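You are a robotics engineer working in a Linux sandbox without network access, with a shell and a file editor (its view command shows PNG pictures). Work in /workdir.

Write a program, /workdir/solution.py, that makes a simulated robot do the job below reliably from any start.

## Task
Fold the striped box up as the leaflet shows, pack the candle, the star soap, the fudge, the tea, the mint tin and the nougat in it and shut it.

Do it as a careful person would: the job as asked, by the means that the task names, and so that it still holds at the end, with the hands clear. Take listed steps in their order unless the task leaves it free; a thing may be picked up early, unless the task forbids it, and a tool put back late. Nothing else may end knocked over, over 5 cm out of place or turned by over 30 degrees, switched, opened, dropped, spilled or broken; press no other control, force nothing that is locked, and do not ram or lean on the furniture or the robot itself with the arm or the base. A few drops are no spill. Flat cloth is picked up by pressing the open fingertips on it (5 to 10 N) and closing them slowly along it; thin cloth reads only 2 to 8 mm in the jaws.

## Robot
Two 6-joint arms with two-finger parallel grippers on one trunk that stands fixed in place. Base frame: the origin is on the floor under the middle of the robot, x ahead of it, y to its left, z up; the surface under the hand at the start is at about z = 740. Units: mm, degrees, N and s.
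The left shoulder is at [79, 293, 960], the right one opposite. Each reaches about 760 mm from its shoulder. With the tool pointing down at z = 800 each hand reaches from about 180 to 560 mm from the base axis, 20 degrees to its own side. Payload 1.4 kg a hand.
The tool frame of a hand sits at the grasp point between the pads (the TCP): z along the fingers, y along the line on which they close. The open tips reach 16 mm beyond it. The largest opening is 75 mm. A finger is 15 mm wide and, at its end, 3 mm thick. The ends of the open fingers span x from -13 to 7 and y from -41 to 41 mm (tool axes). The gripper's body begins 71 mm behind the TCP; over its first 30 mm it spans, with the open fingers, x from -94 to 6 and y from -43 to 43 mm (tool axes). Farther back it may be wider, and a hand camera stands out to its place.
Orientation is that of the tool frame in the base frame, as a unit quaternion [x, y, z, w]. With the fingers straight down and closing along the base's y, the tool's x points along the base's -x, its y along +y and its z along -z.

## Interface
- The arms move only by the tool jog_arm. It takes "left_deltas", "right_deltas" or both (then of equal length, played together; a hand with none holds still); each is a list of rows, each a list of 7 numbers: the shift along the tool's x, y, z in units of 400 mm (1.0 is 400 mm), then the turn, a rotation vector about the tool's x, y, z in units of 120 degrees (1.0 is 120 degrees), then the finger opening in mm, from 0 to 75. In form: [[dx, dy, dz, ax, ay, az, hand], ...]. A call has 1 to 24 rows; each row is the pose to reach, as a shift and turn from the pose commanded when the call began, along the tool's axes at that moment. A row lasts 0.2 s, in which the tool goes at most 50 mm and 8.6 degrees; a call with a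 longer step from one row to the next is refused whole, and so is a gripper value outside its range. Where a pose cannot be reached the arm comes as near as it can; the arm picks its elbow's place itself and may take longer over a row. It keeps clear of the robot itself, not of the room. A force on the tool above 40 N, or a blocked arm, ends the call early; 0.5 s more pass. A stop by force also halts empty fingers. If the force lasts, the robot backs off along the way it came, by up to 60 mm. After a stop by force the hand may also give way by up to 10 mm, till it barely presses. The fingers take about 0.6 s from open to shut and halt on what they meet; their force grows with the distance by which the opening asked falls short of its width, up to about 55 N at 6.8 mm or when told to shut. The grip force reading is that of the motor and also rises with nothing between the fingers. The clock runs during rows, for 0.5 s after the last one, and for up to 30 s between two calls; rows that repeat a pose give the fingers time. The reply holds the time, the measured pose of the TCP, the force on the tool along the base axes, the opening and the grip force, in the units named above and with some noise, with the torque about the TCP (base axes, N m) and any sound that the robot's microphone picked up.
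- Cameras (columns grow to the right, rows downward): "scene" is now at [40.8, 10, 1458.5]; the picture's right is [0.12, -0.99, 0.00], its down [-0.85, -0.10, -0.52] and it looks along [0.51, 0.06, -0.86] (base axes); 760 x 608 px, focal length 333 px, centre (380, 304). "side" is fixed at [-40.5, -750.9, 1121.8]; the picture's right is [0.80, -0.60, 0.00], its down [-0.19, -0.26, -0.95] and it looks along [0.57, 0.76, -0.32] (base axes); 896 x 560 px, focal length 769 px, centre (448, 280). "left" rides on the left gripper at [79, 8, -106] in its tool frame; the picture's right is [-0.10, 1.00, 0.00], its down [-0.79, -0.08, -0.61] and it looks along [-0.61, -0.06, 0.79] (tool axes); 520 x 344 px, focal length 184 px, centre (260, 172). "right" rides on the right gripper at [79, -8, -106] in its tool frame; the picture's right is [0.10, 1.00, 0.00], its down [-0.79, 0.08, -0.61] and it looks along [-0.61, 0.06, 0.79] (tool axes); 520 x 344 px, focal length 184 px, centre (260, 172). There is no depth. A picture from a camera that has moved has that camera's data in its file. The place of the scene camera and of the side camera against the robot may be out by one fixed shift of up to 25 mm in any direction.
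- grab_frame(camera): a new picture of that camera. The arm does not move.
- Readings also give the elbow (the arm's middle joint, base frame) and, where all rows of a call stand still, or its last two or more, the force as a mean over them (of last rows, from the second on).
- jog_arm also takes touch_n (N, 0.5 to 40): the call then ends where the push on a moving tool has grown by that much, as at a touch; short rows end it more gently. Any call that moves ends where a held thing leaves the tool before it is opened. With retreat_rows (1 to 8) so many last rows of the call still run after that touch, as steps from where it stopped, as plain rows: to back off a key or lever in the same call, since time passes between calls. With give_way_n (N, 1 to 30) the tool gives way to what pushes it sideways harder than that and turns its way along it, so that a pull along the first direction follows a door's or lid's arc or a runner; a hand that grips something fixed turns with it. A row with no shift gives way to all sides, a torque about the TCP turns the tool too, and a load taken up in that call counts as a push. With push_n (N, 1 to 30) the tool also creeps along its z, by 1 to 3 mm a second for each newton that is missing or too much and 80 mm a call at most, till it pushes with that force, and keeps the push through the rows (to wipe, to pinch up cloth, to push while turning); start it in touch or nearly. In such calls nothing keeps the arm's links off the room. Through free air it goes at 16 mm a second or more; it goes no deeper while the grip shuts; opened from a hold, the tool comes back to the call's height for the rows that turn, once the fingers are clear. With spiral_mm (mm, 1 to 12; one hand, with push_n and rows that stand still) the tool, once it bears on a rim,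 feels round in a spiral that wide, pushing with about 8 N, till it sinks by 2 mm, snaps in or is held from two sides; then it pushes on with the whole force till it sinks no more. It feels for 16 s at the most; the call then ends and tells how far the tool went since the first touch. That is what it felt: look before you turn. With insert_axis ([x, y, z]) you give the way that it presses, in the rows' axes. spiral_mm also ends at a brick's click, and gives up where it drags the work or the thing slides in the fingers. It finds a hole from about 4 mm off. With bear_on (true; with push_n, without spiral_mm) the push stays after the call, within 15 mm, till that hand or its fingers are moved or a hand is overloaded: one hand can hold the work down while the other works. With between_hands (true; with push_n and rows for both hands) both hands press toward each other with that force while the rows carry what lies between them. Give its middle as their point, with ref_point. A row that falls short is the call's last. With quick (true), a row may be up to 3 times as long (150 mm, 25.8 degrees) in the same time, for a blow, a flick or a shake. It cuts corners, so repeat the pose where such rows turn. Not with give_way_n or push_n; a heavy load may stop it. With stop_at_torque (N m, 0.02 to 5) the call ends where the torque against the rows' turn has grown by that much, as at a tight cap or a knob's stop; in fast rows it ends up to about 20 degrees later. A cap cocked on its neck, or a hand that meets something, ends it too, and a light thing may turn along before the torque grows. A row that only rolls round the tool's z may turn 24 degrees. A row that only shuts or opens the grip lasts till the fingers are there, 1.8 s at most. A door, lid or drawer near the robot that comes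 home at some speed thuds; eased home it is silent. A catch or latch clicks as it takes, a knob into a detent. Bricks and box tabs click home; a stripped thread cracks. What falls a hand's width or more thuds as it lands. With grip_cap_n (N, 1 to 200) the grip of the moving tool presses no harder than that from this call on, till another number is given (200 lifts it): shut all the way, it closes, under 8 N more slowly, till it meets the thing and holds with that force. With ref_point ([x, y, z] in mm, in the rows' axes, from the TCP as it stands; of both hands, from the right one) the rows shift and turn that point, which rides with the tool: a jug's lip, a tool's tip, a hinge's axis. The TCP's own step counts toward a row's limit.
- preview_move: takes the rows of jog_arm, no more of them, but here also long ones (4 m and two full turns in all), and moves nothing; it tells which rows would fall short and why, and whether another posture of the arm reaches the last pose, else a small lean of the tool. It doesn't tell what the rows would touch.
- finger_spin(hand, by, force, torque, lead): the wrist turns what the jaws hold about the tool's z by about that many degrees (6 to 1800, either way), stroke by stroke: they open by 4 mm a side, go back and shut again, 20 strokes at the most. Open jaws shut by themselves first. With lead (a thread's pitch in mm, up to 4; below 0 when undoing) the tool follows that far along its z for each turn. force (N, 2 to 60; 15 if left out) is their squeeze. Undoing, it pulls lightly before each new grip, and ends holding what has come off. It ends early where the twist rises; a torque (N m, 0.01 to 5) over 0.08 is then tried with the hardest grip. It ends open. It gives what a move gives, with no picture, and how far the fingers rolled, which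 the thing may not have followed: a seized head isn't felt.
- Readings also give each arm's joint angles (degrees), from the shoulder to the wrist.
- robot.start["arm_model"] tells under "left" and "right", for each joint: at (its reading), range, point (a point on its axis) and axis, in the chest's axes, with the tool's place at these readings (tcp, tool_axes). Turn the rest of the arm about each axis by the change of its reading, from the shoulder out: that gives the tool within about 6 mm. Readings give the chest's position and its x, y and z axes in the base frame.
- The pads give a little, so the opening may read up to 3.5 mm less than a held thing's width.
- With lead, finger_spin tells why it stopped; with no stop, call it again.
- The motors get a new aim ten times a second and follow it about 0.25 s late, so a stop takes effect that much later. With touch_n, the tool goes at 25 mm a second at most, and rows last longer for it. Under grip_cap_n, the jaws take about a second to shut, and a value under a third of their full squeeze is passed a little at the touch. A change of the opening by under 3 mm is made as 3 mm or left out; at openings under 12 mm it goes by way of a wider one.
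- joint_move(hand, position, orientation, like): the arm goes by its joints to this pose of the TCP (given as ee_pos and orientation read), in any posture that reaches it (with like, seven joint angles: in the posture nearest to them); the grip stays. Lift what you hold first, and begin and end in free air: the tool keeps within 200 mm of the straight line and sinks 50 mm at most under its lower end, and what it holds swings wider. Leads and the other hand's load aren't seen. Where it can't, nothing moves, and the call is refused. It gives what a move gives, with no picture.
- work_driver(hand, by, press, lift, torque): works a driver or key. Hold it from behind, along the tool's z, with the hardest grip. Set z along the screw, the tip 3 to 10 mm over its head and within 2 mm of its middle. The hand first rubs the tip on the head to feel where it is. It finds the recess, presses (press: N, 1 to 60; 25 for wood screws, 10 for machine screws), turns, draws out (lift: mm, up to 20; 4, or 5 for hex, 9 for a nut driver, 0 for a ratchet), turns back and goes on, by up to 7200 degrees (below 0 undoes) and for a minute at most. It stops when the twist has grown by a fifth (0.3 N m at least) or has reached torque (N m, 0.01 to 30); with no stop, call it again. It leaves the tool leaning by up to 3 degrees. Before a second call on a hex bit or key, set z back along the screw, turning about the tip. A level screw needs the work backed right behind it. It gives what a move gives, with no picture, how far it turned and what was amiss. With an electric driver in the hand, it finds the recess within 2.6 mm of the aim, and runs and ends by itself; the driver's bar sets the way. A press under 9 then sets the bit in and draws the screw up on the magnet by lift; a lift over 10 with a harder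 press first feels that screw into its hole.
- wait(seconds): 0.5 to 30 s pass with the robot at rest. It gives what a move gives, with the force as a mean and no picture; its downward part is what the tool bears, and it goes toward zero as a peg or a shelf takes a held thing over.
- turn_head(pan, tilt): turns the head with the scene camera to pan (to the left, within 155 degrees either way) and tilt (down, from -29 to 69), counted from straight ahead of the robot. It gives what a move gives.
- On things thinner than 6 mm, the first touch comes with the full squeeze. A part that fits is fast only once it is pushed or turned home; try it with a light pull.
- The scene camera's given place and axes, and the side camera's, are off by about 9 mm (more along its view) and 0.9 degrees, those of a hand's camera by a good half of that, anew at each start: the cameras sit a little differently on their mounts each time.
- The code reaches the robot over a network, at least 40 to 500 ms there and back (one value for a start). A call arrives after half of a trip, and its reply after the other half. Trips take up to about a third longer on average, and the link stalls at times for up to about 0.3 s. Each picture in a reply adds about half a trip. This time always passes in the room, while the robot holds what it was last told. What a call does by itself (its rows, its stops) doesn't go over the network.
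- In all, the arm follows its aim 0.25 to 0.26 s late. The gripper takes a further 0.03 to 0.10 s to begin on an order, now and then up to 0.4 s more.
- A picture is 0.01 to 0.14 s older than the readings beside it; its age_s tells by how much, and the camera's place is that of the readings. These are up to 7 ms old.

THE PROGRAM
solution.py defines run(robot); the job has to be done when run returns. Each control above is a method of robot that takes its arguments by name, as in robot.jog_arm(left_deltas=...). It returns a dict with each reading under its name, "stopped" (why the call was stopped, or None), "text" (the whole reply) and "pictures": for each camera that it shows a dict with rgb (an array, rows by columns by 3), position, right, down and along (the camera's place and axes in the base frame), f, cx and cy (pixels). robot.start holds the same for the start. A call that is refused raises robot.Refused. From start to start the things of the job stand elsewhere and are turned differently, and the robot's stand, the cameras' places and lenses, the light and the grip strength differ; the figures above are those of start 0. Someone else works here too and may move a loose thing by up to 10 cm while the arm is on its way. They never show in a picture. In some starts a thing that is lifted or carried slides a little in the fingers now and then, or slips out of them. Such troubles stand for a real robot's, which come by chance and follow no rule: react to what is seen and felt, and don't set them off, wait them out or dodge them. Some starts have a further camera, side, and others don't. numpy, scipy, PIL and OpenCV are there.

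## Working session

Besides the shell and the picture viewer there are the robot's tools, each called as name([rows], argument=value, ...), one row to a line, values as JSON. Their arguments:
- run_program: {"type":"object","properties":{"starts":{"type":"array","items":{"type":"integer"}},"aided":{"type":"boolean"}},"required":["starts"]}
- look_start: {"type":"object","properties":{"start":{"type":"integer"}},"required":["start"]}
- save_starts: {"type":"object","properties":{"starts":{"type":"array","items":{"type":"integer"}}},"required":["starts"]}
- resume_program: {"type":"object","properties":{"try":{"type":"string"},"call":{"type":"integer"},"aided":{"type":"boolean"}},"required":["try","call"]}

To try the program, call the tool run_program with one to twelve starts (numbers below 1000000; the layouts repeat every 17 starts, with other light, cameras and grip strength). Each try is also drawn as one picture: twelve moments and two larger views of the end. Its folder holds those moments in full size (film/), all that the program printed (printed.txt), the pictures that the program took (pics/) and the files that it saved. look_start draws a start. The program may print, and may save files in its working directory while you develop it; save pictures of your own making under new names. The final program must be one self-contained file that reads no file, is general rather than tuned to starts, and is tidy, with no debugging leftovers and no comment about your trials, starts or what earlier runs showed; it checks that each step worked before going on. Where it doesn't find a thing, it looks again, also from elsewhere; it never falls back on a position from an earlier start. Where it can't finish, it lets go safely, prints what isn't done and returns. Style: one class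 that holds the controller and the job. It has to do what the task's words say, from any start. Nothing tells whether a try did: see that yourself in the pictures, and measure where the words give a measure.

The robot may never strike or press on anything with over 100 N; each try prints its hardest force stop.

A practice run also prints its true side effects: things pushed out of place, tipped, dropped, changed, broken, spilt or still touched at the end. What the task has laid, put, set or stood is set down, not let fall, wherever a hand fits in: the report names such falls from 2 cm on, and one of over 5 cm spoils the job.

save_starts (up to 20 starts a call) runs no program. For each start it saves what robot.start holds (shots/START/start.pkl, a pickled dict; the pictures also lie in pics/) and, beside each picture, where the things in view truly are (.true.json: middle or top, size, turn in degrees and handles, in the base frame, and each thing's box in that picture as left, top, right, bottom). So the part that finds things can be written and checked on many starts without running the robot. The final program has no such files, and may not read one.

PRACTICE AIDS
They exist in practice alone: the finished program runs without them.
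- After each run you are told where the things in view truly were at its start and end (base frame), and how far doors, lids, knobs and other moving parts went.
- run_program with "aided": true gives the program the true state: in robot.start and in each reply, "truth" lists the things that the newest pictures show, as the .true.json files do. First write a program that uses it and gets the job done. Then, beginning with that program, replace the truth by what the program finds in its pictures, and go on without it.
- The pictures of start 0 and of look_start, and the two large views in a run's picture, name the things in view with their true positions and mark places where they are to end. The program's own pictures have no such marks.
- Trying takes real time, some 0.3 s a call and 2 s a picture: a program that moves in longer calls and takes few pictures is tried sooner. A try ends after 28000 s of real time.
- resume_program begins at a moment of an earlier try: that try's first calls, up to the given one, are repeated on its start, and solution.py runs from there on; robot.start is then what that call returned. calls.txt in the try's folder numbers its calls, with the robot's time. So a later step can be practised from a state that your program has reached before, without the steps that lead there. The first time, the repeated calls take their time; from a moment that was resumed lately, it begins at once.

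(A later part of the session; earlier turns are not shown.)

```bash
cd /workdir; ls; wc -l dev/{core,sight,setup,fold,treats,lid,pack}.py; cat dev/core.py
```

```text
dev
pics
runs
shots
solution.py
start0
state
v
  276 dev/core.py
  312 dev/sight.py
  509 dev/setup.py
  283 dev/fold.py
   20 dev/treats.py
  144 dev/lid.py
  175 dev/pack.py
 1719 total
import re
from contextlib import suppress

import cv2
import numpy as np
from scipy.spatial.transform import Rotation

HANDS = ("left", "right")
U, V, UP = np.eye(3)
TIP = np.array([0.0, 0.0, 16.0])
DOWN = np.diag([-1.0, 1.0, -1.0])
JOINTS = [0, 1, 3, 4, 5, 6]
STIFFNESS = np.array([220.0, 350.0, 190.0, 22.0, 14.0, 11.0])
SAG = np.array([0.0, 0.08, 0.03, 0.55, 0.9, 0.0])
# Balls that outline an arm where it has to keep clear of the robot: in the frames of the hand, of each finger, of the wrist and of the forearm.
FINGER = [(4, 3, 15, 3), (0, 13, -11, 5), (2, 25, -55, 5), (-46, 24, -33, 4), (-91, 21, -55, 7)]
HULL = [[(x, side * y, z, r) for x, y, z, r in ((-11, 37, -79, 8), (-48, 39, -85, 4), (-87, 41, -75, 6), (89, 17, -127, 3)) for side in (1, -1)]
        + [(-101, 0, -85, 6), (98, 0, -120, 7), (70, 0, -125, 6), (29, 0, -122, 6), (-46, 0, -147, 28)],
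        FINGER, [(x, -y, z, r) for x, y, z, r in FINGER],
        [(4, 0, -3, 29), (-73, 0, 7, 31), (-30, 0, -9, 30), (-73, 0, -22, 29), (-2, 0, -71, 48)],
        [(21, 5, 17, 27), (-13, -8, 19, 32), (0, 5, -33, 40), (0, 13, -79, 31), (0, 18, -143, 34), (0, 6, -200, 35), (0, 0, -252, 50)]]
HULL_RADII = np.concatenate(HULL)[:, 3]


def pose(p=(0, 0, 0), R=np.eye(3)):
    T = np.zeros(np.broadcast_shapes(np.shape(p)[:-1], R.shape[:-2]) + (4, 4))
    T[..., :3, :3], T[..., :3, 3], T[..., 3, 3] = R, p, 1
    return T


def dot(a, b):
    return (a * b).sum(-1, keepdims=True)


def cross(a, b):
    return a[..., [1, 2, 0]] * b[..., [2, 0, 1]] - a[..., [2, 0, 1]] * b[..., [1, 2, 0]]


def unit(v):
    v = np.asarray(v, float)
    return v / np.linalg.norm(v, axis=-1, keepdims=True)


def rot(axis, degrees):
    axis = np.eye(3)["xyz".index(axis)] if isinstance(axis, str) else unit(axis)
    return cv2.Rodrigues(axis * np.radians(degrees))[0]


def rotvec(R):
    return np.degrees(Rotation.from_matrix(R).as_rotvec())


def inv(T):
    return pose(-T[:3, :3].T @ T[:3, 3], T[:3, :3].T)


def apply(T, points):
    return np.asarray(points, float) @ np.swapaxes(T[..., :3, :3], -1, -2) + (T[..., None, :3, 3] if np.ndim(points) > 1 else T[..., :3, 3])


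def about(point, axis, degrees):
    R = rot(axis, degrees)
    return pose(np.asarray(point, float) - R @ point, R)


def twist(x):
    return pose(x[:3], cv2.Rodrigues(np.radians(np.asarray(x[3:6], float)))[0])


def blend(A, B, share):
    turn = Rotation.from_matrix(A[:3, :3].T @ B[:3, :3]).as_rotvec() * share
    return pose(A[:3, 3] + share * (B[:3, 3] - A[:3, 3]), A[:3, :3] @ cv2.Rodrigues(turn)[0])


def steps(A, B, shift, turn):
    D = inv(A) @ B
    return int(np.ceil(max(np.linalg.norm(D[:3, 3]) / shift, np.linalg.norm(rotvec(D[:3, :3])) / turn, 0.01)))


def aim(fingers, camera):
    z = unit(fingers)
    x = unit(np.asarray(camera, float) - z * (z @ camera))
    return np.c_[x, np.cross(z, x), z]


def place(point, R, tip=TIP):
    return pose(np.asarray(point, float) - R @ np.asarray(tip, float), R)


def sin(degrees):
    return np.sin(np.radians(degrees))


def cos(degrees):
    return np.cos(np.radians(degrees))


def atan(y, x):
    return np.degrees(np.arctan2(y, x))


def acos(x):
    return np.degrees(np.arccos(np.clip(x, -1, 1)))


class Trouble(Exception):
    pass


class Core:
    def __init__(self, robot, model=None):
        self.robot = robot
        self.state = robot.start
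        self.clicks = 0
        self.carrying = False
        self.caution = {"body": 0, "other arm": 0}
        model = model or robot.start["arm_model"]
        self.arm = {h: self.read_arm(model[h], robot.start["chest position"]) for h in HANDS}
        self.offset = {h: np.zeros(6) for h in HANDS}
        self.sent = {h: self.reading(h) for h in HANDS}
        self.grip = {h: 75.0 for h in HANDS}
        self.load = {h: np.zeros(3) for h in HANDS}
        self.goal = {h: self.hand(h) for h in HANDS}

    @staticmethod
    def read_arm(model, chest):
        at = np.array(model["at"])[JOINTS]
        p = np.array(model["point"])[JOINTS] + [0, 0, round(chest[2], -1)]
        axes = unit(np.array(model["axis"])[JOINTS])
        wrist = p[5] + axes[5] * ((p[4] - p[5]) @ axes[5])
        out = unit(np.r_[p[3, :2] - p[0, :2], 0])
        fore = p[3] - p[2]
        tcp = np.array(model["tcp"]) + [0, 0, round(chest[2], -1)]
        return dict(base=np.r_[p[0, :2], p[1, 2]], shoulder=(p[1] - p[0]) @ out,
                    upper=np.linalg.norm(p[2] - p[1]), fore=np.linalg.norm(fore),
                    kink=atan(fore @ out, fore[2]) - at[1] - at[2],
                    neck=np.linalg.norm(wrist - p[3]), wrist=np.array(model["tool_axes"]) @ (wrist - tcp),
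                    range=np.array(model["range"])[JOINTS])

    def chain(self, h, q):
        """The hand's pose, and a point and an axis for each joint, at these joint angles."""
        a, (turn, lift, bend, bow, swing, roll) = self.arm[h], np.moveaxis(q, -1, 0)[..., None]
        out, left = cos(turn) * U + sin(turn) * V, cos(turn) * V - sin(turn) * U
        lean = lambda angle: sin(angle) * out + cos(angle) * UP
        pitch = lift + bend + bow
        shoulder = a["base"] + a["shoulder"] * out
        elbow = shoulder + a["upper"] * lean(lift)
        knuckle = elbow + a["fore"] * lean(lift + bend + a["kink"])
        wrist = knuckle + a["neck"] * lean(pitch)
        z, pivot = lean(pitch) * sin(swing) + left * cos(swing), lean(pitch + 90)
        x = pivot * cos(roll) + cross(z, pivot) * sin(roll)
        R = np.stack([x, cross(z, x), z], -1)
        return (pose(wrist - R @ a["wrist"], R), np.stack([a["base"] + 0 * z, shoulder, elbow, knuckle, wrist, wrist], -2),
                np.stack([UP + 0 * z, left, left, left, pivot, z], -2))

    def solve(self, h, T):
        """The joint angles for a pose; one that is too far away gets an elbow beyond its range."""
        a, x, z = self.arm[h], T[..., :3, 0], T[..., :3, 2]
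        w = apply(T, a["wrist"]) - a["base"]
        turn = atan(dot(w, V), dot(w, U))
        out, left = cos(turn) * U + sin(turn) * V, cos(turn) * V - sin(turn) * U
        pitch = atan(dot(z, out), dot(z, UP)) % 360
        r, s = dot(w, out) - a["shoulder"] - a["neck"] * sin(pitch), dot(w, UP) - a["neck"] * cos(pitch)
        c = (r * r + s * s - a["upper"] ** 2 - a["fore"] ** 2) / (2 * a["upper"] * a["fore"])
        bend = acos(c) - 1000 * np.maximum(c - 0.94, 0)
        lift = atan(r, s) - atan(a["fore"] * sin(bend), a["upper"] + a["fore"] * cos(bend))
        pivot = cos(pitch) * out - sin(pitch) * UP
        roll = atan(dot(x, cross(z, pivot)), dot(x, pivot))
        return np.concatenate([turn, lift, bend - a["kink"], pitch - lift - bend + a["kink"], acos(dot(z, left)), roll], -1)

    def margin(self, h, q):
        low, high = self.arm[h]["range"].T
        return np.minimum(np.minimum(q - low, high - q).min(-1), q[..., 2] + self.arm[h]["kink"] - 20)

    def torques(self, h, q, force):
        """What the arm's weight, and a force at the fingertips, put on each joint (N m)."""
        T, points, axes = self.chain(h, q)
        torque = lambda point, push: dot(cross(point[..., None, :] - points, push[..., None, :]), axes)[..., 0] / 1000
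        masses = [(1, points[..., 1:3, :].mean(-2), 1.3), (2, points[..., 2:4, :].mean(-2), 1.0),
                  (4, points[..., 4, :], 0.85), (5, apply(T, [-40, 0, -90]), 0.65)]
        return sum((np.arange(6) <= j) * torque(middle, -9.8 * mass * UP) for j, middle, mass in masses), torque(apply(T, TIP), force)

    def true_pose(self, h, read):
        q = self.solve(h, read)
        return self.chain(h, q + self.offset[h] + SAG * self.torques(h, q, 0 * UP)[0])[0]

    def command(self, h, T, force=0 * UP):
        q = self.solve(h, T)
        weight, push = self.torques(h, q, force)
        q = q - self.offset[h] - SAG * weight + np.degrees(push / STIFFNESS)
        return self.chain(h, q)[0], q

    def within_reach(self, h, T, force, width):
        """The command for a true pose; at the edge of its reach, or close to the robot, the hand turns about its fingertips as little as need be."""
        for turns, room in ([0], 3), (range(2, 13, 2), 3), (range(0, 31, 2), -np.inf):
            C, q = self.command(h, np.array([about(apply(T, TIP), axis, turn) @ T for turn in turns for axis in (U, V, UP, -U, -V, -UP)]), force)
            good = (self.margin(h, q) > 0.5) & (self.body_gap(self.hull(h, q, width), HULL_RADII) > room + self.caution["body"])
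            if good.any():
                return C[good.argmax()]
        raise Trouble(f"the {h} hand can't reach {T[:3, 3].round()}")

    def reading(self, h):
        return pose(self.state[h + "_ee_pos"], Rotation.from_quat(self.state[h + "_orientation"]).as_matrix())

    def hand(self, h):
        return self.true_pose(h, self.reading(h))

    def force(self, h):
        return np.array(self.state.get(h + "_mean force", self.state[h + "_wrist_force"]))

    def call(self, name, **args):
        reply = getattr(self.robot, name)(**args)
        if "t" in reply:
            self.state = reply
            self.clicks += sum(line.count("click") for line in reply["text"].splitlines() if line.startswith("heard"))
        return reply

    def play(self, rows, grips=None, **options):
        """Runs lists of commanded poses, one list a hand. Raises Trouble where they are cut short."""
        count = max(map(len, rows.values()))
        fill = lambda items: list(items) + list(items[-1:]) * (count - len(items))
        todo = {h: list(zip(fill(poses), fill((grips or {}).get(h) or [self.grip[h]]))) for h, poses in rows.items()}
        while any(todo.values()):
            gap, args = max(steps(self.sent[h], todo[h][0][0], 49, 8.5) for h in rows), {}
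            for h in rows:
                T, width = todo[h][0]
                todo[h] = [(blend(self.sent[h], T, k / gap), width) for k in range(1, gap)] + todo[h]
                deltas = [(inv(self.sent[h]) @ T, width) for T, width in todo[h][:24]]
                args[h + "_deltas"] = [[*map(float, D[:3, 3] / 400), *map(float, rotvec(D[:3, :3]) / 120), float(np.clip(w, 0, 75))] for D, w in deltas]
            reply = self.call("jog_arm", **args, **options)
            why = reply["stopped"] or next((line for line in reply["text"].splitlines() if "out of reach" in line or "blocked" in line), None)
            for h in rows:
                T, self.grip[h] = todo[h][:24][-1]
                self.sent[h] = self.reading(h) if why else T
            for h in HANDS if why else ():
                self.sync(h)
            done = 24
            if why and "held thing left" in why and not self.carrying:
                done = min(int(re.search(r"row (\d+)", reply["text"]).group(1)), *map(len, todo.values())) - 1
            elif why:
                self.caution = {part: extra + 3 * (part in why) for part, extra in self.caution.items()}
                for h in rows:
                    self.goal[h], self.load[h], self.grip[h] = self.true_pose(h, self.sent[h]), np.zeros(3), self.state[h + "_width"]
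                raise Trouble(why)
            todo = {h: left[done:] for h, left in todo.items()}
        return reply

    def plan(self, h, path, grip=None, force=None, step=40, turn=7.5):
        """Rows through true poses in straight lines; grip and force (the push, base axes) hold for the end or for each pose."""
        path = [path] if isinstance(path, np.ndarray) and path.ndim == 2 else list(path)
        force = np.zeros(3) if force is None else np.asarray(force, float)
        forces = force if force.ndim == 2 else np.linspace(self.load[h], force, len(path) + 1)[1:]
        gradual = np.ndim(grip) > 0
        grips = grip if gradual else [self.grip[h] if grip is None else grip] * len(path)
        rows, widths = [self.sent[h]], []
        last, push, width = self.goal[h], self.load[h], self.grip[h]
        for T, next_push, next_width in zip(path, forces, grips):
            count = steps(last, T, step, turn)
            for share in np.arange(1, count + 1) / count:
                C = self.within_reach(h, blend(last, T, share), push + share * (next_push - push), max(width, next_width))
                parts = steps(rows[-1], C, 48, 8.4)
                rows += [blend(rows[-1], C, k / parts) for k in range(1, parts + 1)]
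                widths += [width + share * (next_width - width) if gradual else next_width] * parts
            last, push, width = T, next_push, next_width
        self.goal[h], self.load[h] = last, push
        return rows[1:], widths

    def move(self, h, path, grip=None, force=None, step=40, turn=7.5, rest=0, **options):
        rows, widths = self.plan(h, path, grip, force, step, turn)
        return self.play({h: rows + rows[-1:] * rest}, {h: widths}, **options)

    def sync(self, h):
        """Makes the robot's commanded pose the one that the program keeps."""
        T = self.sent[h]
        with suppress(self.robot.Refused):
            self.call("joint_move", hand=h, position=T[:3, 3].tolist(), orientation=Rotation.from_matrix(T[:3, :3]).as_quat().tolist())
```

```bash
cd /workdir; cat dev/sight.py; cat dev/setup.py
```

```text
from core import *
from scipy.optimize import least_squares

TABLE = 740.0
CARD = 1.5


def mirrored(points):
    return [(-u, v) for u, v in points[::-1]]


def symmetric(points):
    return points + mirrored(points)


def cut_blank():
    """The panels of the blank as name: (parent, point on the crease, fold axis, outline); v runs from front to lid."""
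    panels = {"base": (None, (0, 0), (1, 0), symmetric([(91, -69.5), (91, 69.5)])),
              "front": ("base", (0, -69.5), (-1, 0), symmetric([(91, -121.5), (91, -69.5)])),
              "top": ("front", (0, -121.5), (-1, 0), symmetric([(88.5, -126.4), (88.5, -121.5)])),
              "inner": ("top", (0, -126.4), (-1, 0), symmetric([(85.3, -176.8), (88.5, -126.4)])),
              "back": ("base", (0, 69.5), (1, 0), symmetric([(91, 69.5), (91, 122.5)])),
              "lid": ("back", (0, 122.5), (1, 0), symmetric([(87.7, 122.5), (87.7, 254)])),
              "flap": ("lid", (0, 254), (1, 0), symmetric([(82, 254), (72, 299.3)]))}
    for s, end, way in ((1, "near", list), (-1, "far", mirrored)):
        side = end + " side"
        panels[side] = ("base", (91 * s, 0), (0, -s), way([(91, -67.2), (143, -67.2), (143, 67.2), (91, 67.2)]))
        panels[end + " front ear"] = (side, (0, -67.2), (-1, 0), way([(92.3, -127.3), (130.5, -127.3), (141.2, -108), (141.2, -67.2), (92.3, -67.2)]))
        panels[end + " back ear"] = (side, (0, 67.2), (1, 0), way([(92.3, 67.2), (141.2, 67.2), (141.2, 103), (130.5, 124), (92.3, 124)]))
        panels[end + " wing"] = ("lid", (87.7 * s, 0), (0, -s), way([(87.7, 124.5), (103.9, 130.5), (118.4, 146), (132.5, 174.5), (132.5, 232.4), (87.7, 250)]))
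    return panels


PANELS = cut_blank()


def frames(angles):
    """Where each panel lies in the frame of the box."""
    found = {"base": pose(UP * CARD / 2)}
    for name, (parent, point, axis, _) in list(PANELS.items())[1:]:
        found[name] = found[parent] @ about([*point, 0], [*axis, 0], angles.get(name, 0))
    return found


def carried(name, by):
    return name is not None and (name == by or carried(PANELS[name][0], by))


def rim(step):
    """Points along all panel edges: panel, place and outward normal, in the flat blank."""
    names, points, normals = [], [], []
    for name, (_, _, _, outline) in PANELS.items():
        for a, b in zip(np.array(outline, float), np.roll(outline, -1, 0)):
            count = int(np.linalg.norm(b - a) / step)
            for i in range(count):
                names.append(name)
                points.append([*(a + (b - a) * (i + 0.5) / count), 0])
                normals.append(unit([b[1] - a[1], a[0] - b[0], 0]))
    return np.array(names), np.array(points), np.array(normals)


RIM = rim(5)


def covered(eye, points, placed):
    """Which lines of sight, from the eye through the points, meet a panel."""
    met = np.zeros(len(points), bool)
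    for name, T in placed.items():
        start, way = apply(inv(T), eye), (points - eye) @ T[:3, :3]
        far = -start[2] / np.where(abs(way[:, 2]) < 1e-9, 1e-9, way[:, 2])
        spot = start[:2] + far[:, None] * way[:, :2]
        outline = np.array(PANELS[name][3], float)
        edge, reach = np.roll(outline, -1, 0) - outline, spot[:, None] - outline
        met |= (far > 0) & (edge[:, 0] * reach[..., 1] - edge[:, 1] * reach[..., 0] > -0.5 * np.linalg.norm(edge, axis=1)).all(1)
    return met


def project(view, C, points):
    local = (np.asarray(points, float) - C[:3, 3]) @ C[:3, :3]
    return local[..., :2] / np.maximum(local[..., 2:], 1) * view["f"] + view["centre"]


def rays(view, C, pixels):
    flat = (np.asarray(pixels, float) - view["centre"]) / view["f"]
    return np.concatenate([flat, np.ones_like(flat[..., :1])], -1) @ C[:3, :3].T


def sample(image, pixels):
    return cv2.remap(image, np.clip(pixels, -9, 9999).astype(np.float32), None, cv2.INTER_LINEAR)


def blur(image, sigma):
    return cv2.GaussianBlur(image, (0, 0), sigma)


def level(T):
    return pose([*T[:2, 3], TABLE], rot("z", heading(T[:3, 0])))


def heading(v):
    return atan(v[1], v[0])


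def nudge(x, pivot):
    return pose(pivot) @ twist(x) @ pose(-np.asarray(pivot, float))


def nominal_mount(h):
    s = 1 if h == "left" else -1
    u, _, v = np.linalg.svd([[-0.097 * s, -0.787, -0.609], [0.995, -0.077 * s, -0.06 * s], [0, -0.612, 0.791]])
    return pose([79.5, 7.77 * s, -106.3], u @ v)


class Sight(Core):
    def __init__(self, robot, model=None):
        super().__init__(robot, model)
        self.mount = {h: nominal_mount(h) for h in HANDS}
        self.head = np.eye(4)
        self.tint, self.optics = {}, {}
        self.box = None
        self.angles = dict.fromkeys(list(PANELS)[1:], 0.0)
        self.sightings, self.tips, self.stands = [], [], []
        self.errors = np.zeros(30)

    # Pictures

    def look(self, camera):
        return self.prepare(camera, self.call("grab_frame", camera=camera)["pictures"][camera])

    def prepare(self, camera, picture):
        """Adds to a picture its colours relative to the table's, which the camera's cast doesn't change."""
        rgb = np.asarray(picture["rgb"], np.float32) + 1
        chroma = lambda image: np.log(image[..., ::2] / image[..., 1:2])
        soft, fine = chroma(blur(rgb, 2.0)), chroma(blur(rgb, 0.8))
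        light = blur(rgb.mean(2), 1.5)
        if camera not in self.tint:
            green = -soft.sum(2)
            pale = (light > 80) & (soft[..., 0] < -0.02) & (soft[..., 1] < -0.01) & (green < 0.4)
            top = pale & (green > np.percentile(green[pale], 50))
            self.tint[camera] = np.median(soft[top], 0), np.median(light[top])
        tint, bright = self.tint[camera]
        soft, fine = soft - tint, fine - tint
        lit = cv2.erode((light > 0.35 * bright).astype(np.float32), np.ones((3, 3)))
        card = np.clip((soft[..., 1] - 0.45 * abs(soft[..., 0] - 0.02) - 0.035) / 0.02, -1, 1) * lit
        given = pose(picture["position"], np.c_[picture["right"], picture["down"], picture["along"]])
        self.optics[camera] = dict(camera=camera, f=picture["f"], centre=np.array([picture["cx"], picture["cy"]]) - 0.5)
        return dict(self.optics[camera], given=given, joints={h: self.solve(h, self.reading(h)) for h in HANDS},
                    rgb=rgb, chroma=soft, lit=lit, card=card, paler=np.clip(fine[..., 1] + 0.5 * fine[..., 0], -0.05, 0.18))

    def camera(self, view):
        h = view["camera"]
        if h not in HANDS:
            return view["given"] @ self.head
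        return self.true_pose(h, view["given"] @ inv(nominal_mount(h))) @ self.mount[h]

    def silhouette(self, view, C, angles):
        """The rim points that a camera sees against the background, with their pixels and outward directions.

        Walls that are seen at a glance are left out: they take on the table's colour."""
        placed = frames(angles)
        names, flat, normals = RIM
        T = np.array([placed[name] for name in names])
        points = np.einsum("nij,nj->ni", T[:, :3, :3], flat) + T[:, :3, 3]
        out, face = np.einsum("nij,nj->ni", T[:, :3, :3], normals), T[:, :3, 2]
        pixels = project(view, C, points)
        along = project(view, C, points + np.cross(face, out)) - pixels
        across = unit(np.c_[along[:, 1], -along[:, 0]] + 1e-9)
        across *= np.sign(((project(view, C, points + out) - pixels) * across).sum(1))[:, None]
        points = points + face * CARD / 2 * np.sign(((project(view, C, points + face) - pixels) * across).sum(1))[:, None]
        keep = ((points - C[:3, 3]) @ C[:3, 2] > 30) & (abs(pixels - view["centre"]) < view["centre"] + 40).all(1)
        for gap in (2, 6):
            keep &= ~covered(C[:3, 3], C[:3, 3] + rays(view, C, pixels + gap * across), placed)
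        inside = C[:3, 3] + rays(view, C, pixels - 2 * across)
        facing = lambda name, T: T[:3, 2] @ unit(C[:3, 3] - apply(T, [*np.mean(PANELS[name][3], 0), 0]))
        low, high = (-0.35, 0.15) if view["camera"] in HANDS else (-0.6, 0)
        dim = {name: T for name, T in placed.items() if abs(T[2, 2]) < 0.5 and low < facing(name, T) < high}
        keep &= covered(C[:3, 3], inside, placed) & ~covered(C[:3, 3], inside, dim) & ~np.isin(names, list(dim))
        return names[keep], points[keep], project(view, C, points[keep]), across[keep], placed

    @staticmethod
    def edges(view, pixels, across, reach):
        """How far from each pixel, along its direction, the card ends; and where that could be seen at all."""
        spots = pixels[:, None] + across[:, None] * np.arange(-reach - 3, reach + 4)[:, None]
        step = cv2.filter2D(sample(view["paler"], spots), -1, np.array([[1, 1, 1, 0, -1, -1, -1]]) / 3)[:, 3:-3]
        clear = cv2.erode(sample(view["lit"], spots), np.ones((1, 7)))[:, 3:-3] > 0.99
        step = step * clear
        rows, best = np.arange(len(step)), np.clip((step * np.hanning(6 * reach + 1)[2 * reach:4 * reach + 1]).argmax(1), 1, 2 * reach - 1)
        before, peak, after = step[rows, best - 1], step[rows, best], step[rows, best + 1]
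        shift = best - reach + np.clip(0.5 * (before - after) / np.minimum(before - 2 * peak + after, -1e-6), -1, 1)
        green = np.linalg.norm(sample(view["chroma"], spots[:, -2:-1])[:, 0], axis=1) < 0.07
        on_card = sample(view["card"], spots[:, -2:-1])[:, 0] > 0.5
        return shift, peak > 0.045, clear[:, reach] & (green | on_card)

    def fit(self, view, C, angles, spread, free=None, pivot=(0, 0, 0), reaches=(14, 9, 6, 4, 3, 3)):
        """Fits the camera's pose in the box's frame, and the free angles, to the outline of the card."""
        free = free or {}
        x, weight = np.zeros(6 + len(free)), np.diag(1 / np.square([*spread, *free.values()]))
        result = dict(C=C, angles=angles, guess=angles, share=0, count=0, sigma=dict(free), information=np.zeros((6, 6)))
        for reach in reaches:
            seen, now = nudge(x, pivot) @ C, {**angles, **{name: angles[name] + x[6 + i] for i, name in enumerate(free)}}
            names, points, pixels, across, placed = self.silhouette(view, seen, now)
            if len(points) < 10:
                return result
            shift, found, open_to_view = self.edges(view, pixels, across, reach)
            local = (points - seen[:3, 3]) @ seen[:3, :3]
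            slope = np.c_[across, -(across * local[:, :2]).sum(1) / local[:, 2]] * view["f"] / local[:, 2:] @ seen[:3, :3].T
            J = [-slope, -np.radians(np.cross(points - pivot - x[:3], slope))]
            for name in free:
                _, point, axis, _ = PANELS[name]
                sweep = np.cross(placed[name][:3, :3] @ [*axis, 0], points - apply(placed[name], [*point, 0]))
                J.append((np.radians((sweep * slope).sum(1)) * [carried(other, name) for other in names])[:, None])
            J, scale, change = np.hstack(J), max(reach / 4, 0.7), np.zeros_like(x)
            for _ in range(6):
                miss = shift - J @ change
                trust = found / (scale ** 2 + miss ** 2) / 4
                information = J.T @ (J * trust[:, None])
                change = np.linalg.solve(information + weight, J.T @ (trust * shift) - weight @ x)
            x = x + change
        good = found & (abs(miss) < 1.5)
        sigma = np.sqrt(np.diag(np.linalg.inv(information + weight)))
        return dict(C=nudge(x, pivot) @ C, angles={**angles, **{name: angles[name] + x[6 + i] for i, name in enumerate(free)}}, guess=angles,
                    share=(good & open_to_view).sum() / max(open_to_view.sum(), 1), count=good.sum(),
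                    sigma=dict(zip(free, sigma[6:])), information=information[:6, :6], doubt=sigma[:6])

    def search(self, view, C, angles, radius, turn, step=8):
        """Slides and turns the box over the table to where the picture shows card inside its outline and none outside."""
        _, points, pixels, across, _ = self.silhouette(view, C, angles)
        if len(points) < 10:
            return C
        depth = ((points - C[:3, 3]) @ C[:3, 2])[:, None]
        pick = slice(None, None, len(points) // 120 + 1)
        inside, outside = ((C[:3, 3] + rays(view, C, pixels + gap * across * view["f"] / depth) * depth)[pick] for gap in (-step, step))
        line = np.arange(-(radius // step), radius // step + 1) * step
        shifts = np.stack([*np.meshgrid(line, line), np.zeros((len(line),) * 2)], -1).reshape(-1, 1, 3)
        best = -np.inf, C
        for angle in np.arange(-(turn // 3), turn // 3 + 1) * 3:
            R = rot("z", angle)
            score = sum(sign * sample(view["card"], project(view, C, ring @ R.T + shifts)).sum(1) for sign, ring in ((1, inside), (-1, outside)))
            score = score - 0.02 * (np.linalg.norm(shifts[:, 0], axis=1) + abs(angle))
            if score.max() > best[0]:
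                best = score.max(), inv(pose(shifts[score.argmax(), 0], R)) @ C
        return best[1]

    def from_above(self, view, image, corner, size, z=TABLE, scale=2):
        """A map of a level plane: rows along x and columns along y from the corner, so many mm a cell."""
        x, y = np.meshgrid(*(c + scale * np.arange(s // scale) for c, s in zip(corner, size)), indexing="ij")
        return sample(image, project(view, self.camera(view), np.dstack([x, y, np.full(x.shape, z)])))

    def find_blank(self, view):
        """The flat blank anywhere on the table, or None."""
        corner = np.array([80, -700])
        card = cv2.morphologyEx((self.from_above(view, view["card"], corner, (800, 1100)) > 0).astype(np.uint8), cv2.MORPH_OPEN, np.ones((7, 7)))
        count, _, stats, middles = cv2.connectedComponentsWithStats(card)
        if count < 2:
            return None
        middle, fits = corner + 2 * middles[1 + stats[1:, 4].argmax()][::-1], []
        for yaw in range(0, 360, 45):
            guess = pose([*middle, TABLE], rot("z", yaw)) @ pose([0, -60, 0])
            C = self.search(view, inv(guess) @ self.camera(view), {}, 64, 24)
            fits.append(self.fit(view, C, {}, (15, 15, 8, 1, 1, 4), reaches=(8, 5, 3, 3)))
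        best = max(fits, key=lambda fit: fit["count"])
        return best if best["share"] > 0.7 and best["count"] > 90 else None

    # Calibration

    def note_fingertips(self, view):
        h = view["camera"]
        for side in (-1, 1):
            tip = np.array([5.8, side * (self.state[h + "_width"] / 2 + 1.4), 16])
            left, top = (project(view, self.mount[h], tip) - 16).astype(int)
            patch = cv2.resize(view["rgb"][top:top + 46, left:left + 32].mean(2), None, fx=4, fy=4, interpolation=cv2.INTER_CUBIC)
            dark, bright = np.percentile(patch[-24:], 5), np.median(patch[:40])
            labels = cv2.connectedComponents((patch < (dark + bright) / 2).astype(np.uint8))[1]
            if bright - dark > 50 and labels[-1].any():
                rows, columns = np.nonzero(labels == np.bincount(labels[-1])[1:].argmax() + 1)
                if rows.min() > 0:
                    apex = np.array([left, top]) + np.array([columns[rows < rows.min() + 4].mean() + 0.5, rows.min()]) / 4 - 0.5
< truncated lines 278-581 >
...(HANDS[h == "left"])
        self.swing(h, T, grip=75, rest=2)
        view = self.look(h)
        known = any(seen["camera"] == h for seen, *_ in self.sightings)
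        C = self.search(view, inv(self.box) @ self.camera(view), {}, 48 if known else 96, 6 if known else 12)
        fit = self.fit(view, C, {}, (30, 30, 20, 5, 5, 5), reaches=(20, 14, 9, 6, 4, 3, 3))
        if fit["share"] > 0.8 and fit["count"] > 50:
            self.note_fingertips(view)
            self.note_sighting(view, fit)
            self.adjust()

    def find_box(self, states=()):
        """With both arms out of the way, finds the box again, and the angles that it may have near one of these states."""
        for h in HANDS:
            self.park(h)
        names = [name for state in states for name in state]
        fit = self.locate("scene", dict.fromkeys(names, 15), 15, states)
        if fit and not names:
            return
        card = self.card_cloud()
        views = [place([u, v, z], stance(camera, lean, 90)) for z, lean in ((130, 0), (140, 25), (190, 0)) for camera in (0, 60, -60, 130, -130)
                 for u, v in ((30, 0), (90, 60), (-30, 60), (30, -90))]
        views = [T for T in views if self.leeway("right", self.box @ T, card, 75) > 35 and self.way("right", [[T]])]
        if views:
            self.approach("right", max(views, key=lambda T: self.shown(T, states or [{}])), grip=75)
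            doubts = {name: 2 + 1.5 * fit["sigma"][name] if fit else 15 for name in names}
            fit = self.locate("right", doubts, 12, [state for state in states if min(map(doubts.get, state)) > 9]) or fit
        if not fit:
            raise Trouble("the box wasn't found")

    def shown(self, T, states):
        """How much of the card's outline the right hand's camera sees from a pose, over its fingers; the states' panels count most."""
        outlines = [self.silhouette(self.optics["right"], T @ self.mount["right"], self.angles | state) for state in states]
        return sum((np.isin(names, list(state)) + 0.1) @ (pixels[:, 1] < 200) for state, (names, _, pixels, *_) in zip(states, outlines))

    def find_again(self, states=()):
        if any(abs(angle) > 10 for angle in self.angles.values()):
            self.find_box(states)
        else:
            self.survey()

    # Room on the table

    def chart(self, view):
        """Maps the table's front edge, the distance from all that stands on it (free) and from all but the board (clear)."""
        chroma, lit = (self.from_above(view, image, MAP_CORNER, MAP_SIZE, scale=MAP_CELL) for image in (view["chroma"], self.beside_arms(view)))
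        table = ((np.linalg.norm(chroma, axis=2) < 0.06) & (lit > 0.5)).astype(np.uint8)
        table = cv2.morphologyEx(table, cv2.MORPH_OPEN, disc(1))
        card, board = np.zeros_like(table), np.zeros_like(table)
        for *_, outline in PANELS.values():
            cv2.fillPoly(card, [self.cells(apply(self.box, np.c_[outline, np.zeros(len(outline))]))[:, ::-1]], 1)
        span = slice(*self.cells([(0, -500), (0, 150)])[:, 1])
        self.edge = MAP_CORNER[0] + MAP_CELL * np.percentile(table[:, span].argmax(0)[table[:, span].any(0)], 35)
        taken = ((table == 0) & (cv2.dilate(card, disc(4)) == 0) & (lit > 0.5)).astype(np.uint8)
        wood = (chroma[..., 0] - chroma[..., 1] > 0.2) & (lit > 0.5)
        for mask in taken, wood:
            mask[:self.cells([(self.edge + 12, 0)])[0, 0]] = 0
        self.board = self.find_board(wood)
        cv2.fillPoly(board, [self.cells(self.board)[:, ::-1]], 1)
        taken = cv2.morphologyEx(cv2.morphologyEx(taken, cv2.MORPH_OPEN, disc(2)), cv2.MORPH_CLOSE, disc(4)) & (1 - cv2.dilate(board, disc(9)))
        self.free, self.clear = (MAP_CELL * np.float32(distance_transform_edt(1 - mask) - distance_transform_edt(mask)) for mask in (taken | board, taken))

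    def beside_arms(self, view):
        """Where a picture is lit and shows neither arm."""
        C, lit = self.camera(view), view["lit"].copy()
        for h in HANDS:
            joints = self.chain(h, view["joints"][h])[1]
            for point in np.linspace(joints[:-1], joints[1:], 12).reshape(-1, 3):
                cv2.circle(lit, project(view, C, point).astype(int), int(75 * view["f"] / max((point - C[:3, 3]) @ C[:3, 2], 100)), 0, -1)
        return lit

    @staticmethod
    def find_board(wood):
        """The corners of the board that the treats lie on."""
        wood = cv2.morphologyEx(cv2.morphologyEx(wood.astype(np.uint8), cv2.MORPH_OPEN, disc(1)), cv2.MORPH_CLOSE, disc(3))
        boxes = [cv2.minAreaRect(outline) for outline in cv2.findContours(wood, cv2.RETR_EXTERNAL, cv2.CHAIN_APPROX_SIMPLE)[0]]
        if not boxes:
            raise Trouble("the board wasn't found")
        best = min(boxes, key=lambda box: np.linalg.norm(np.sort(box[1]) * MAP_CELL - (145, 245)))
        return MAP_CORNER + MAP_CELL * cv2.boxPoints(best)[:, ::-1]

    @staticmethod
    def cells(points):
        return np.round((np.asarray(points)[..., :2] - MAP_CORNER) / MAP_CELL).astype(np.int32)

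    def room(self, points, chart, radii=0):
        """How far the nearest of the points, or of balls round them, is from what a chart shows."""
        cells = np.clip(self.cells(points), 0, np.array(chart.shape) - 1)
        return (chart[cells[..., 0], cells[..., 1]] - radii).min(-1)

    def card_points(self, shares=(1,)):
        """Points of the box as it is folded now: along the panels' rims, and at these shares of the way there from their middles."""
        names, points = RIM[0][::3], RIM[1][::3]
        return np.concatenate([apply(T, share * points[names == name] + (1 - share) * np.r_[np.mean(PANELS[name][3], 0), 0])
                               for name, T in frames(self.angles).items() for share in shares if name in names])

    def box_room(self, stands):
        """How far the box is from other things and from the robot at these stands, which are all tipped alike.

        Its high parts pass over the board, and its flat ones under the robot's base plate."""
        points = self.card_points()
        height = apply(stands[0], points)[:, 2] - TABLE
        low, high = height < 38, height > min(15, height.max() - 1e-3)
        return np.concatenate([np.min([self.room(moved[:, low], self.free), self.room(moved, self.clear), self.body_gap(moved[:, high] + 4 * U) + 999 * (height.max() < 15)], 0)
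                               for part in np.array_split(stands, len(stands) // 2000 + 1) for moved in [apply(part, points)]])

    # Moving the box

    def choose(self, stands, h, paths, beside=None, margin=2):
        """For each stand of the box, the first of these ways that a hand can go, beside the other at a pose; or -1."""
        choice = np.full(len(stands), -1)
        for i, path in enumerate(paths):
            heights = [apply(T, TIP)[2] for T in (path[0], path[-1])]
            above = [pose(UP * (85 - z)) @ T if z < 70 else T @ pose([0, 0, -40]) for T, z in zip((path[0], path[-1]), heights)]
            good = np.nonzero(choice < 0)[0]
            for T in path[::-3] + path[:1] + above:
                good = good[self.reachable(h, stands[good] @ T, margin)]
                if beside is not None:
                    good = good[self.gap(*(stands[good] @ (T if hand == h else beside) for hand in HANDS)) > margin - 2]
            choice[good] = i
        return choice

    def way(self, h, paths, beside=None):
        """The first of these ways, given in the frame of the box, that the hand can go now; or None."""
        choice, = self.choose(self.box[None], h, paths, beside)
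        return None if choice < 0 else paths[choice]

    def ways_here(self, needs, pads):
        """One way for each need, if the box stands well for them all; else None."""
        if apply(self.box, pads)[:, 0].min() > self.edge and self.box_room(self.box[None])[0] > 1:
            found = [self.way(*need) for need in needs]
            return None if any(path is None for path in found) else found

    def route(self, needs, pads, hold, turn=180, tilt=0, wish=None):
        """Stands that take the box, with a hand's hold on it and clear of other things, to a good place for the needs."""
        middle, yaws = apply(self.box, MIDDLE), heading(self.box[:3, 0]) + np.arange(-turn, turn + 1, 10)
        counts = [np.arange(min(low - at, 0) // 10 - 1, max(high - at, 0) // 10 + 2) for at, low, high in zip(middle, (250, -420), (550, -30))]
        spots = np.stack(np.meshgrid(middle[0] + 10 * counts[0], middle[1] + 10 * counts[1], TABLE, indexing="ij"), -1)
        grid = pose(spots, np.array([rot("z", yaw) for yaw in yaws])) @ pose(-MIDDLE) @ tipped(tilt)
        shape, stands = grid.shape[:3], grid.reshape(-1, 4, 4)
        start = np.ravel_multi_index((*(int(-count[0]) for count in counts), turn // 10), shape)
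        room, places = self.box_room(stands), apply(stands, MIDDLE)
        held = room > min(room[start], 0) - 10
        held[held] = self.choose(stands[held], *hold) >= 0
        toll = 1 + 2 * np.maximum(10 - room, 0) + 60 * ~held + np.maximum(self.edge + 30 - places[:, 0], 0)
        cost, before = cheapest_ways(toll.reshape(shape), start, (10, 10, 20))
        good = held & (room > 4) & (apply(stands, pads)[..., 0].min(1) > self.edge + 3)
        for need in needs:
            good[good] = self.choose(stands[good], *need, margin=3) >= 0
        if not good.any():
            raise Trouble("there is no place for the box where the hands can work on it")
        slack = distance_transform_edt(good.reshape(shape), (10, 10, 15)).ravel()
        cost += 14 * np.maximum(25 - slack, 0) + abs(wrap(atan(stands[:, 1, 0], stands[:, 0, 0]) - 180))
        if wish is not None:
            cost += 3 * np.linalg.norm(places[:, :2] - wish, axis=1)
        cost[start] += 100
        cells = [np.where(good, cost, np.inf).argmin()]
        while cells[0] != start:
            cells.insert(0, before[cells[0]])
        self.say("route", middle[:2], yaws[turn // 10], places[cells[-1], :2], heading(stands[cells[-1], :3, 0]), "n", good.sum(), "slack", slack[cells[-1]], "toll", toll[cells].max(), len(cells))
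        return stands[cells]

    def side_holds(self, coming=None):
        """The right hand's holds on the sides that are up, and on one that is about to be."""
        ends = [end for end in ("near", "far") if self.angles[end + " side"] > 50 or end == coming]
        return [[self.grasp(end + " side", (SIGN[end] * 126, 0), -SIGN[end] * U, camera * V, {end + " side": max(self.angles[end + " side"], 60) + lead})]
                for lead in (0, 12, 24) for end in ends for camera in (1, -1)]

    def bring(self, needs, pads=(), wish=None):
        """Sees to it that the box stands where the hands can go their ways, and returns one way for each need.

        A need is a hand with ways to choose from; pads are points of the box that have to be over the table."""
        pads = np.array([*FEET, *pads])
        for count in range(7):
            if (count > 2 or wish is None or np.linalg.norm(apply(self.box, MIDDLE)[:2] - wish) < 25) and (found := self.ways_here(needs, pads)):
                return found
            if holds := self.side_holds():
                self.carry(holds, self.route(needs, pads, ("right", holds)))
            else:
                reach = heading(self.box[:3, 3] - self.arm["right"]["base"]) - heading(self.box[:3, 0])
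                holds = [[place([*spot, CARD], stance(reach + camera, lean, reach))] for lean in (0, 15, 28, 40)
                         for spot in ((0, 50), (50, 50), (-50, 50), (0, 150), (0, -40)) for camera in (180, 90, 270)
                         if apply(self.box, [*spot, 0])[0] > self.edge + 30]
                stands = self.route(needs, pads, ("right", holds), 0, 0, wish)
                self.slide(holds, stands, min(18 + 4 * count, 26))
                wish = apply(stands[-1], MIDDLE)[:2]
        raise Trouble("the box couldn't be brought to its place")

    def longest_hold(self, holds, stands):
        """The hold of the right hand that takes the box farthest along these stands, and the stands that it does for."""
        counts = [np.r_[self.choose(stands, "right", [hold], margin=0), -1].argmin() for hold in holds]
        if max(counts) < min(len(stands), 2):
            raise Trouble("the box is out of reach")
        return holds[np.argmax(counts)][0], stands[:max(counts)]

    def slide(self, holds, stands, most):
        """Slides the flat blank with a fingertip; harder, up to a force, where the board lies on its edge."""
        T, stands = self.longest_hold(holds, stands)
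        outline = self.board.astype(np.float32)
        under = max(cv2.pointPolygonTest(outline, tuple(point[:2]), True) for point in apply(self.box, self.card_points())) > -6
        force = most if under else 14
        self.park("left")
        if under:
            self.pin_board()
        T = inv(self.box) @ self.hold_down("right", T, force, 60)
        for i in range(1, len(stands), 3):
            pull = force * (0.4 * unit(stands[i, :3, 3] - stands[i - 1, :3, 3]) - UP)
            self.move("right", stands[i:i + 3] @ T, force=[pull] * len(stands[i:i + 3]), rest=1)
            self.rep("sliding")
            T = pose(UP * np.clip((self.force("right")[2] - force) / 4, -1, 3)) @ T
        self.let_up("right", 60)
        if under:
            self.let_up("left")
        self.find_again()

    def pin_board(self):
        """Holds the board down between two treats, at the end that is farthest from the blank under its edge."""
        self.park("right")
        known, middle = self.note_treats("scene"), self.board.mean(0)
        end = max((self.board + np.roll(self.board, 1, 0)) / 2, key=lambda end: np.linalg.norm(end - middle) + 0.1 * np.linalg.norm(end - self.box[:2, 3]))
        along = heading(end - middle)
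        spot = np.r_[end, TABLE + BOARD] - 24 * towards(along)
        outward = heading(spot - self.arm["left"]["base"])
        T = self.way("left", [[inv(self.box) @ place(spot, stance(along + turn, lean, outward), (-3.5, 0, 16))] for lean in (0, 10, 20, 30) for turn in (0, 180)])
        if not T:
            raise Trouble("the board can't be held")
        self.approach("left", T[0], 70, grip=0)
        shifts = [find.foot - known[name].foot for name, find in self.note_treats("left").items() if name in known]
        self.say("pin", spot, shifts)
        self.press("left", pose(np.median(shifts or [0 * UP], 0) * [1, 1, 0]) @ self.box @ T[0], 10)
        self.rep("pinned", "left")

    def carry(self, holds, stands):
        """Pinches an upright side and takes the box as far along the stands as that one hold allows."""
        T, stands = self.longest_hold(holds, stands)
        self.park("left")
        self.pinch("right", T, opening=50)
        self.move("right", stands @ T, rest=2)
        self.box = stands[-1]
        self.release("right", 100)
        self.locate("right", loose=10)
```

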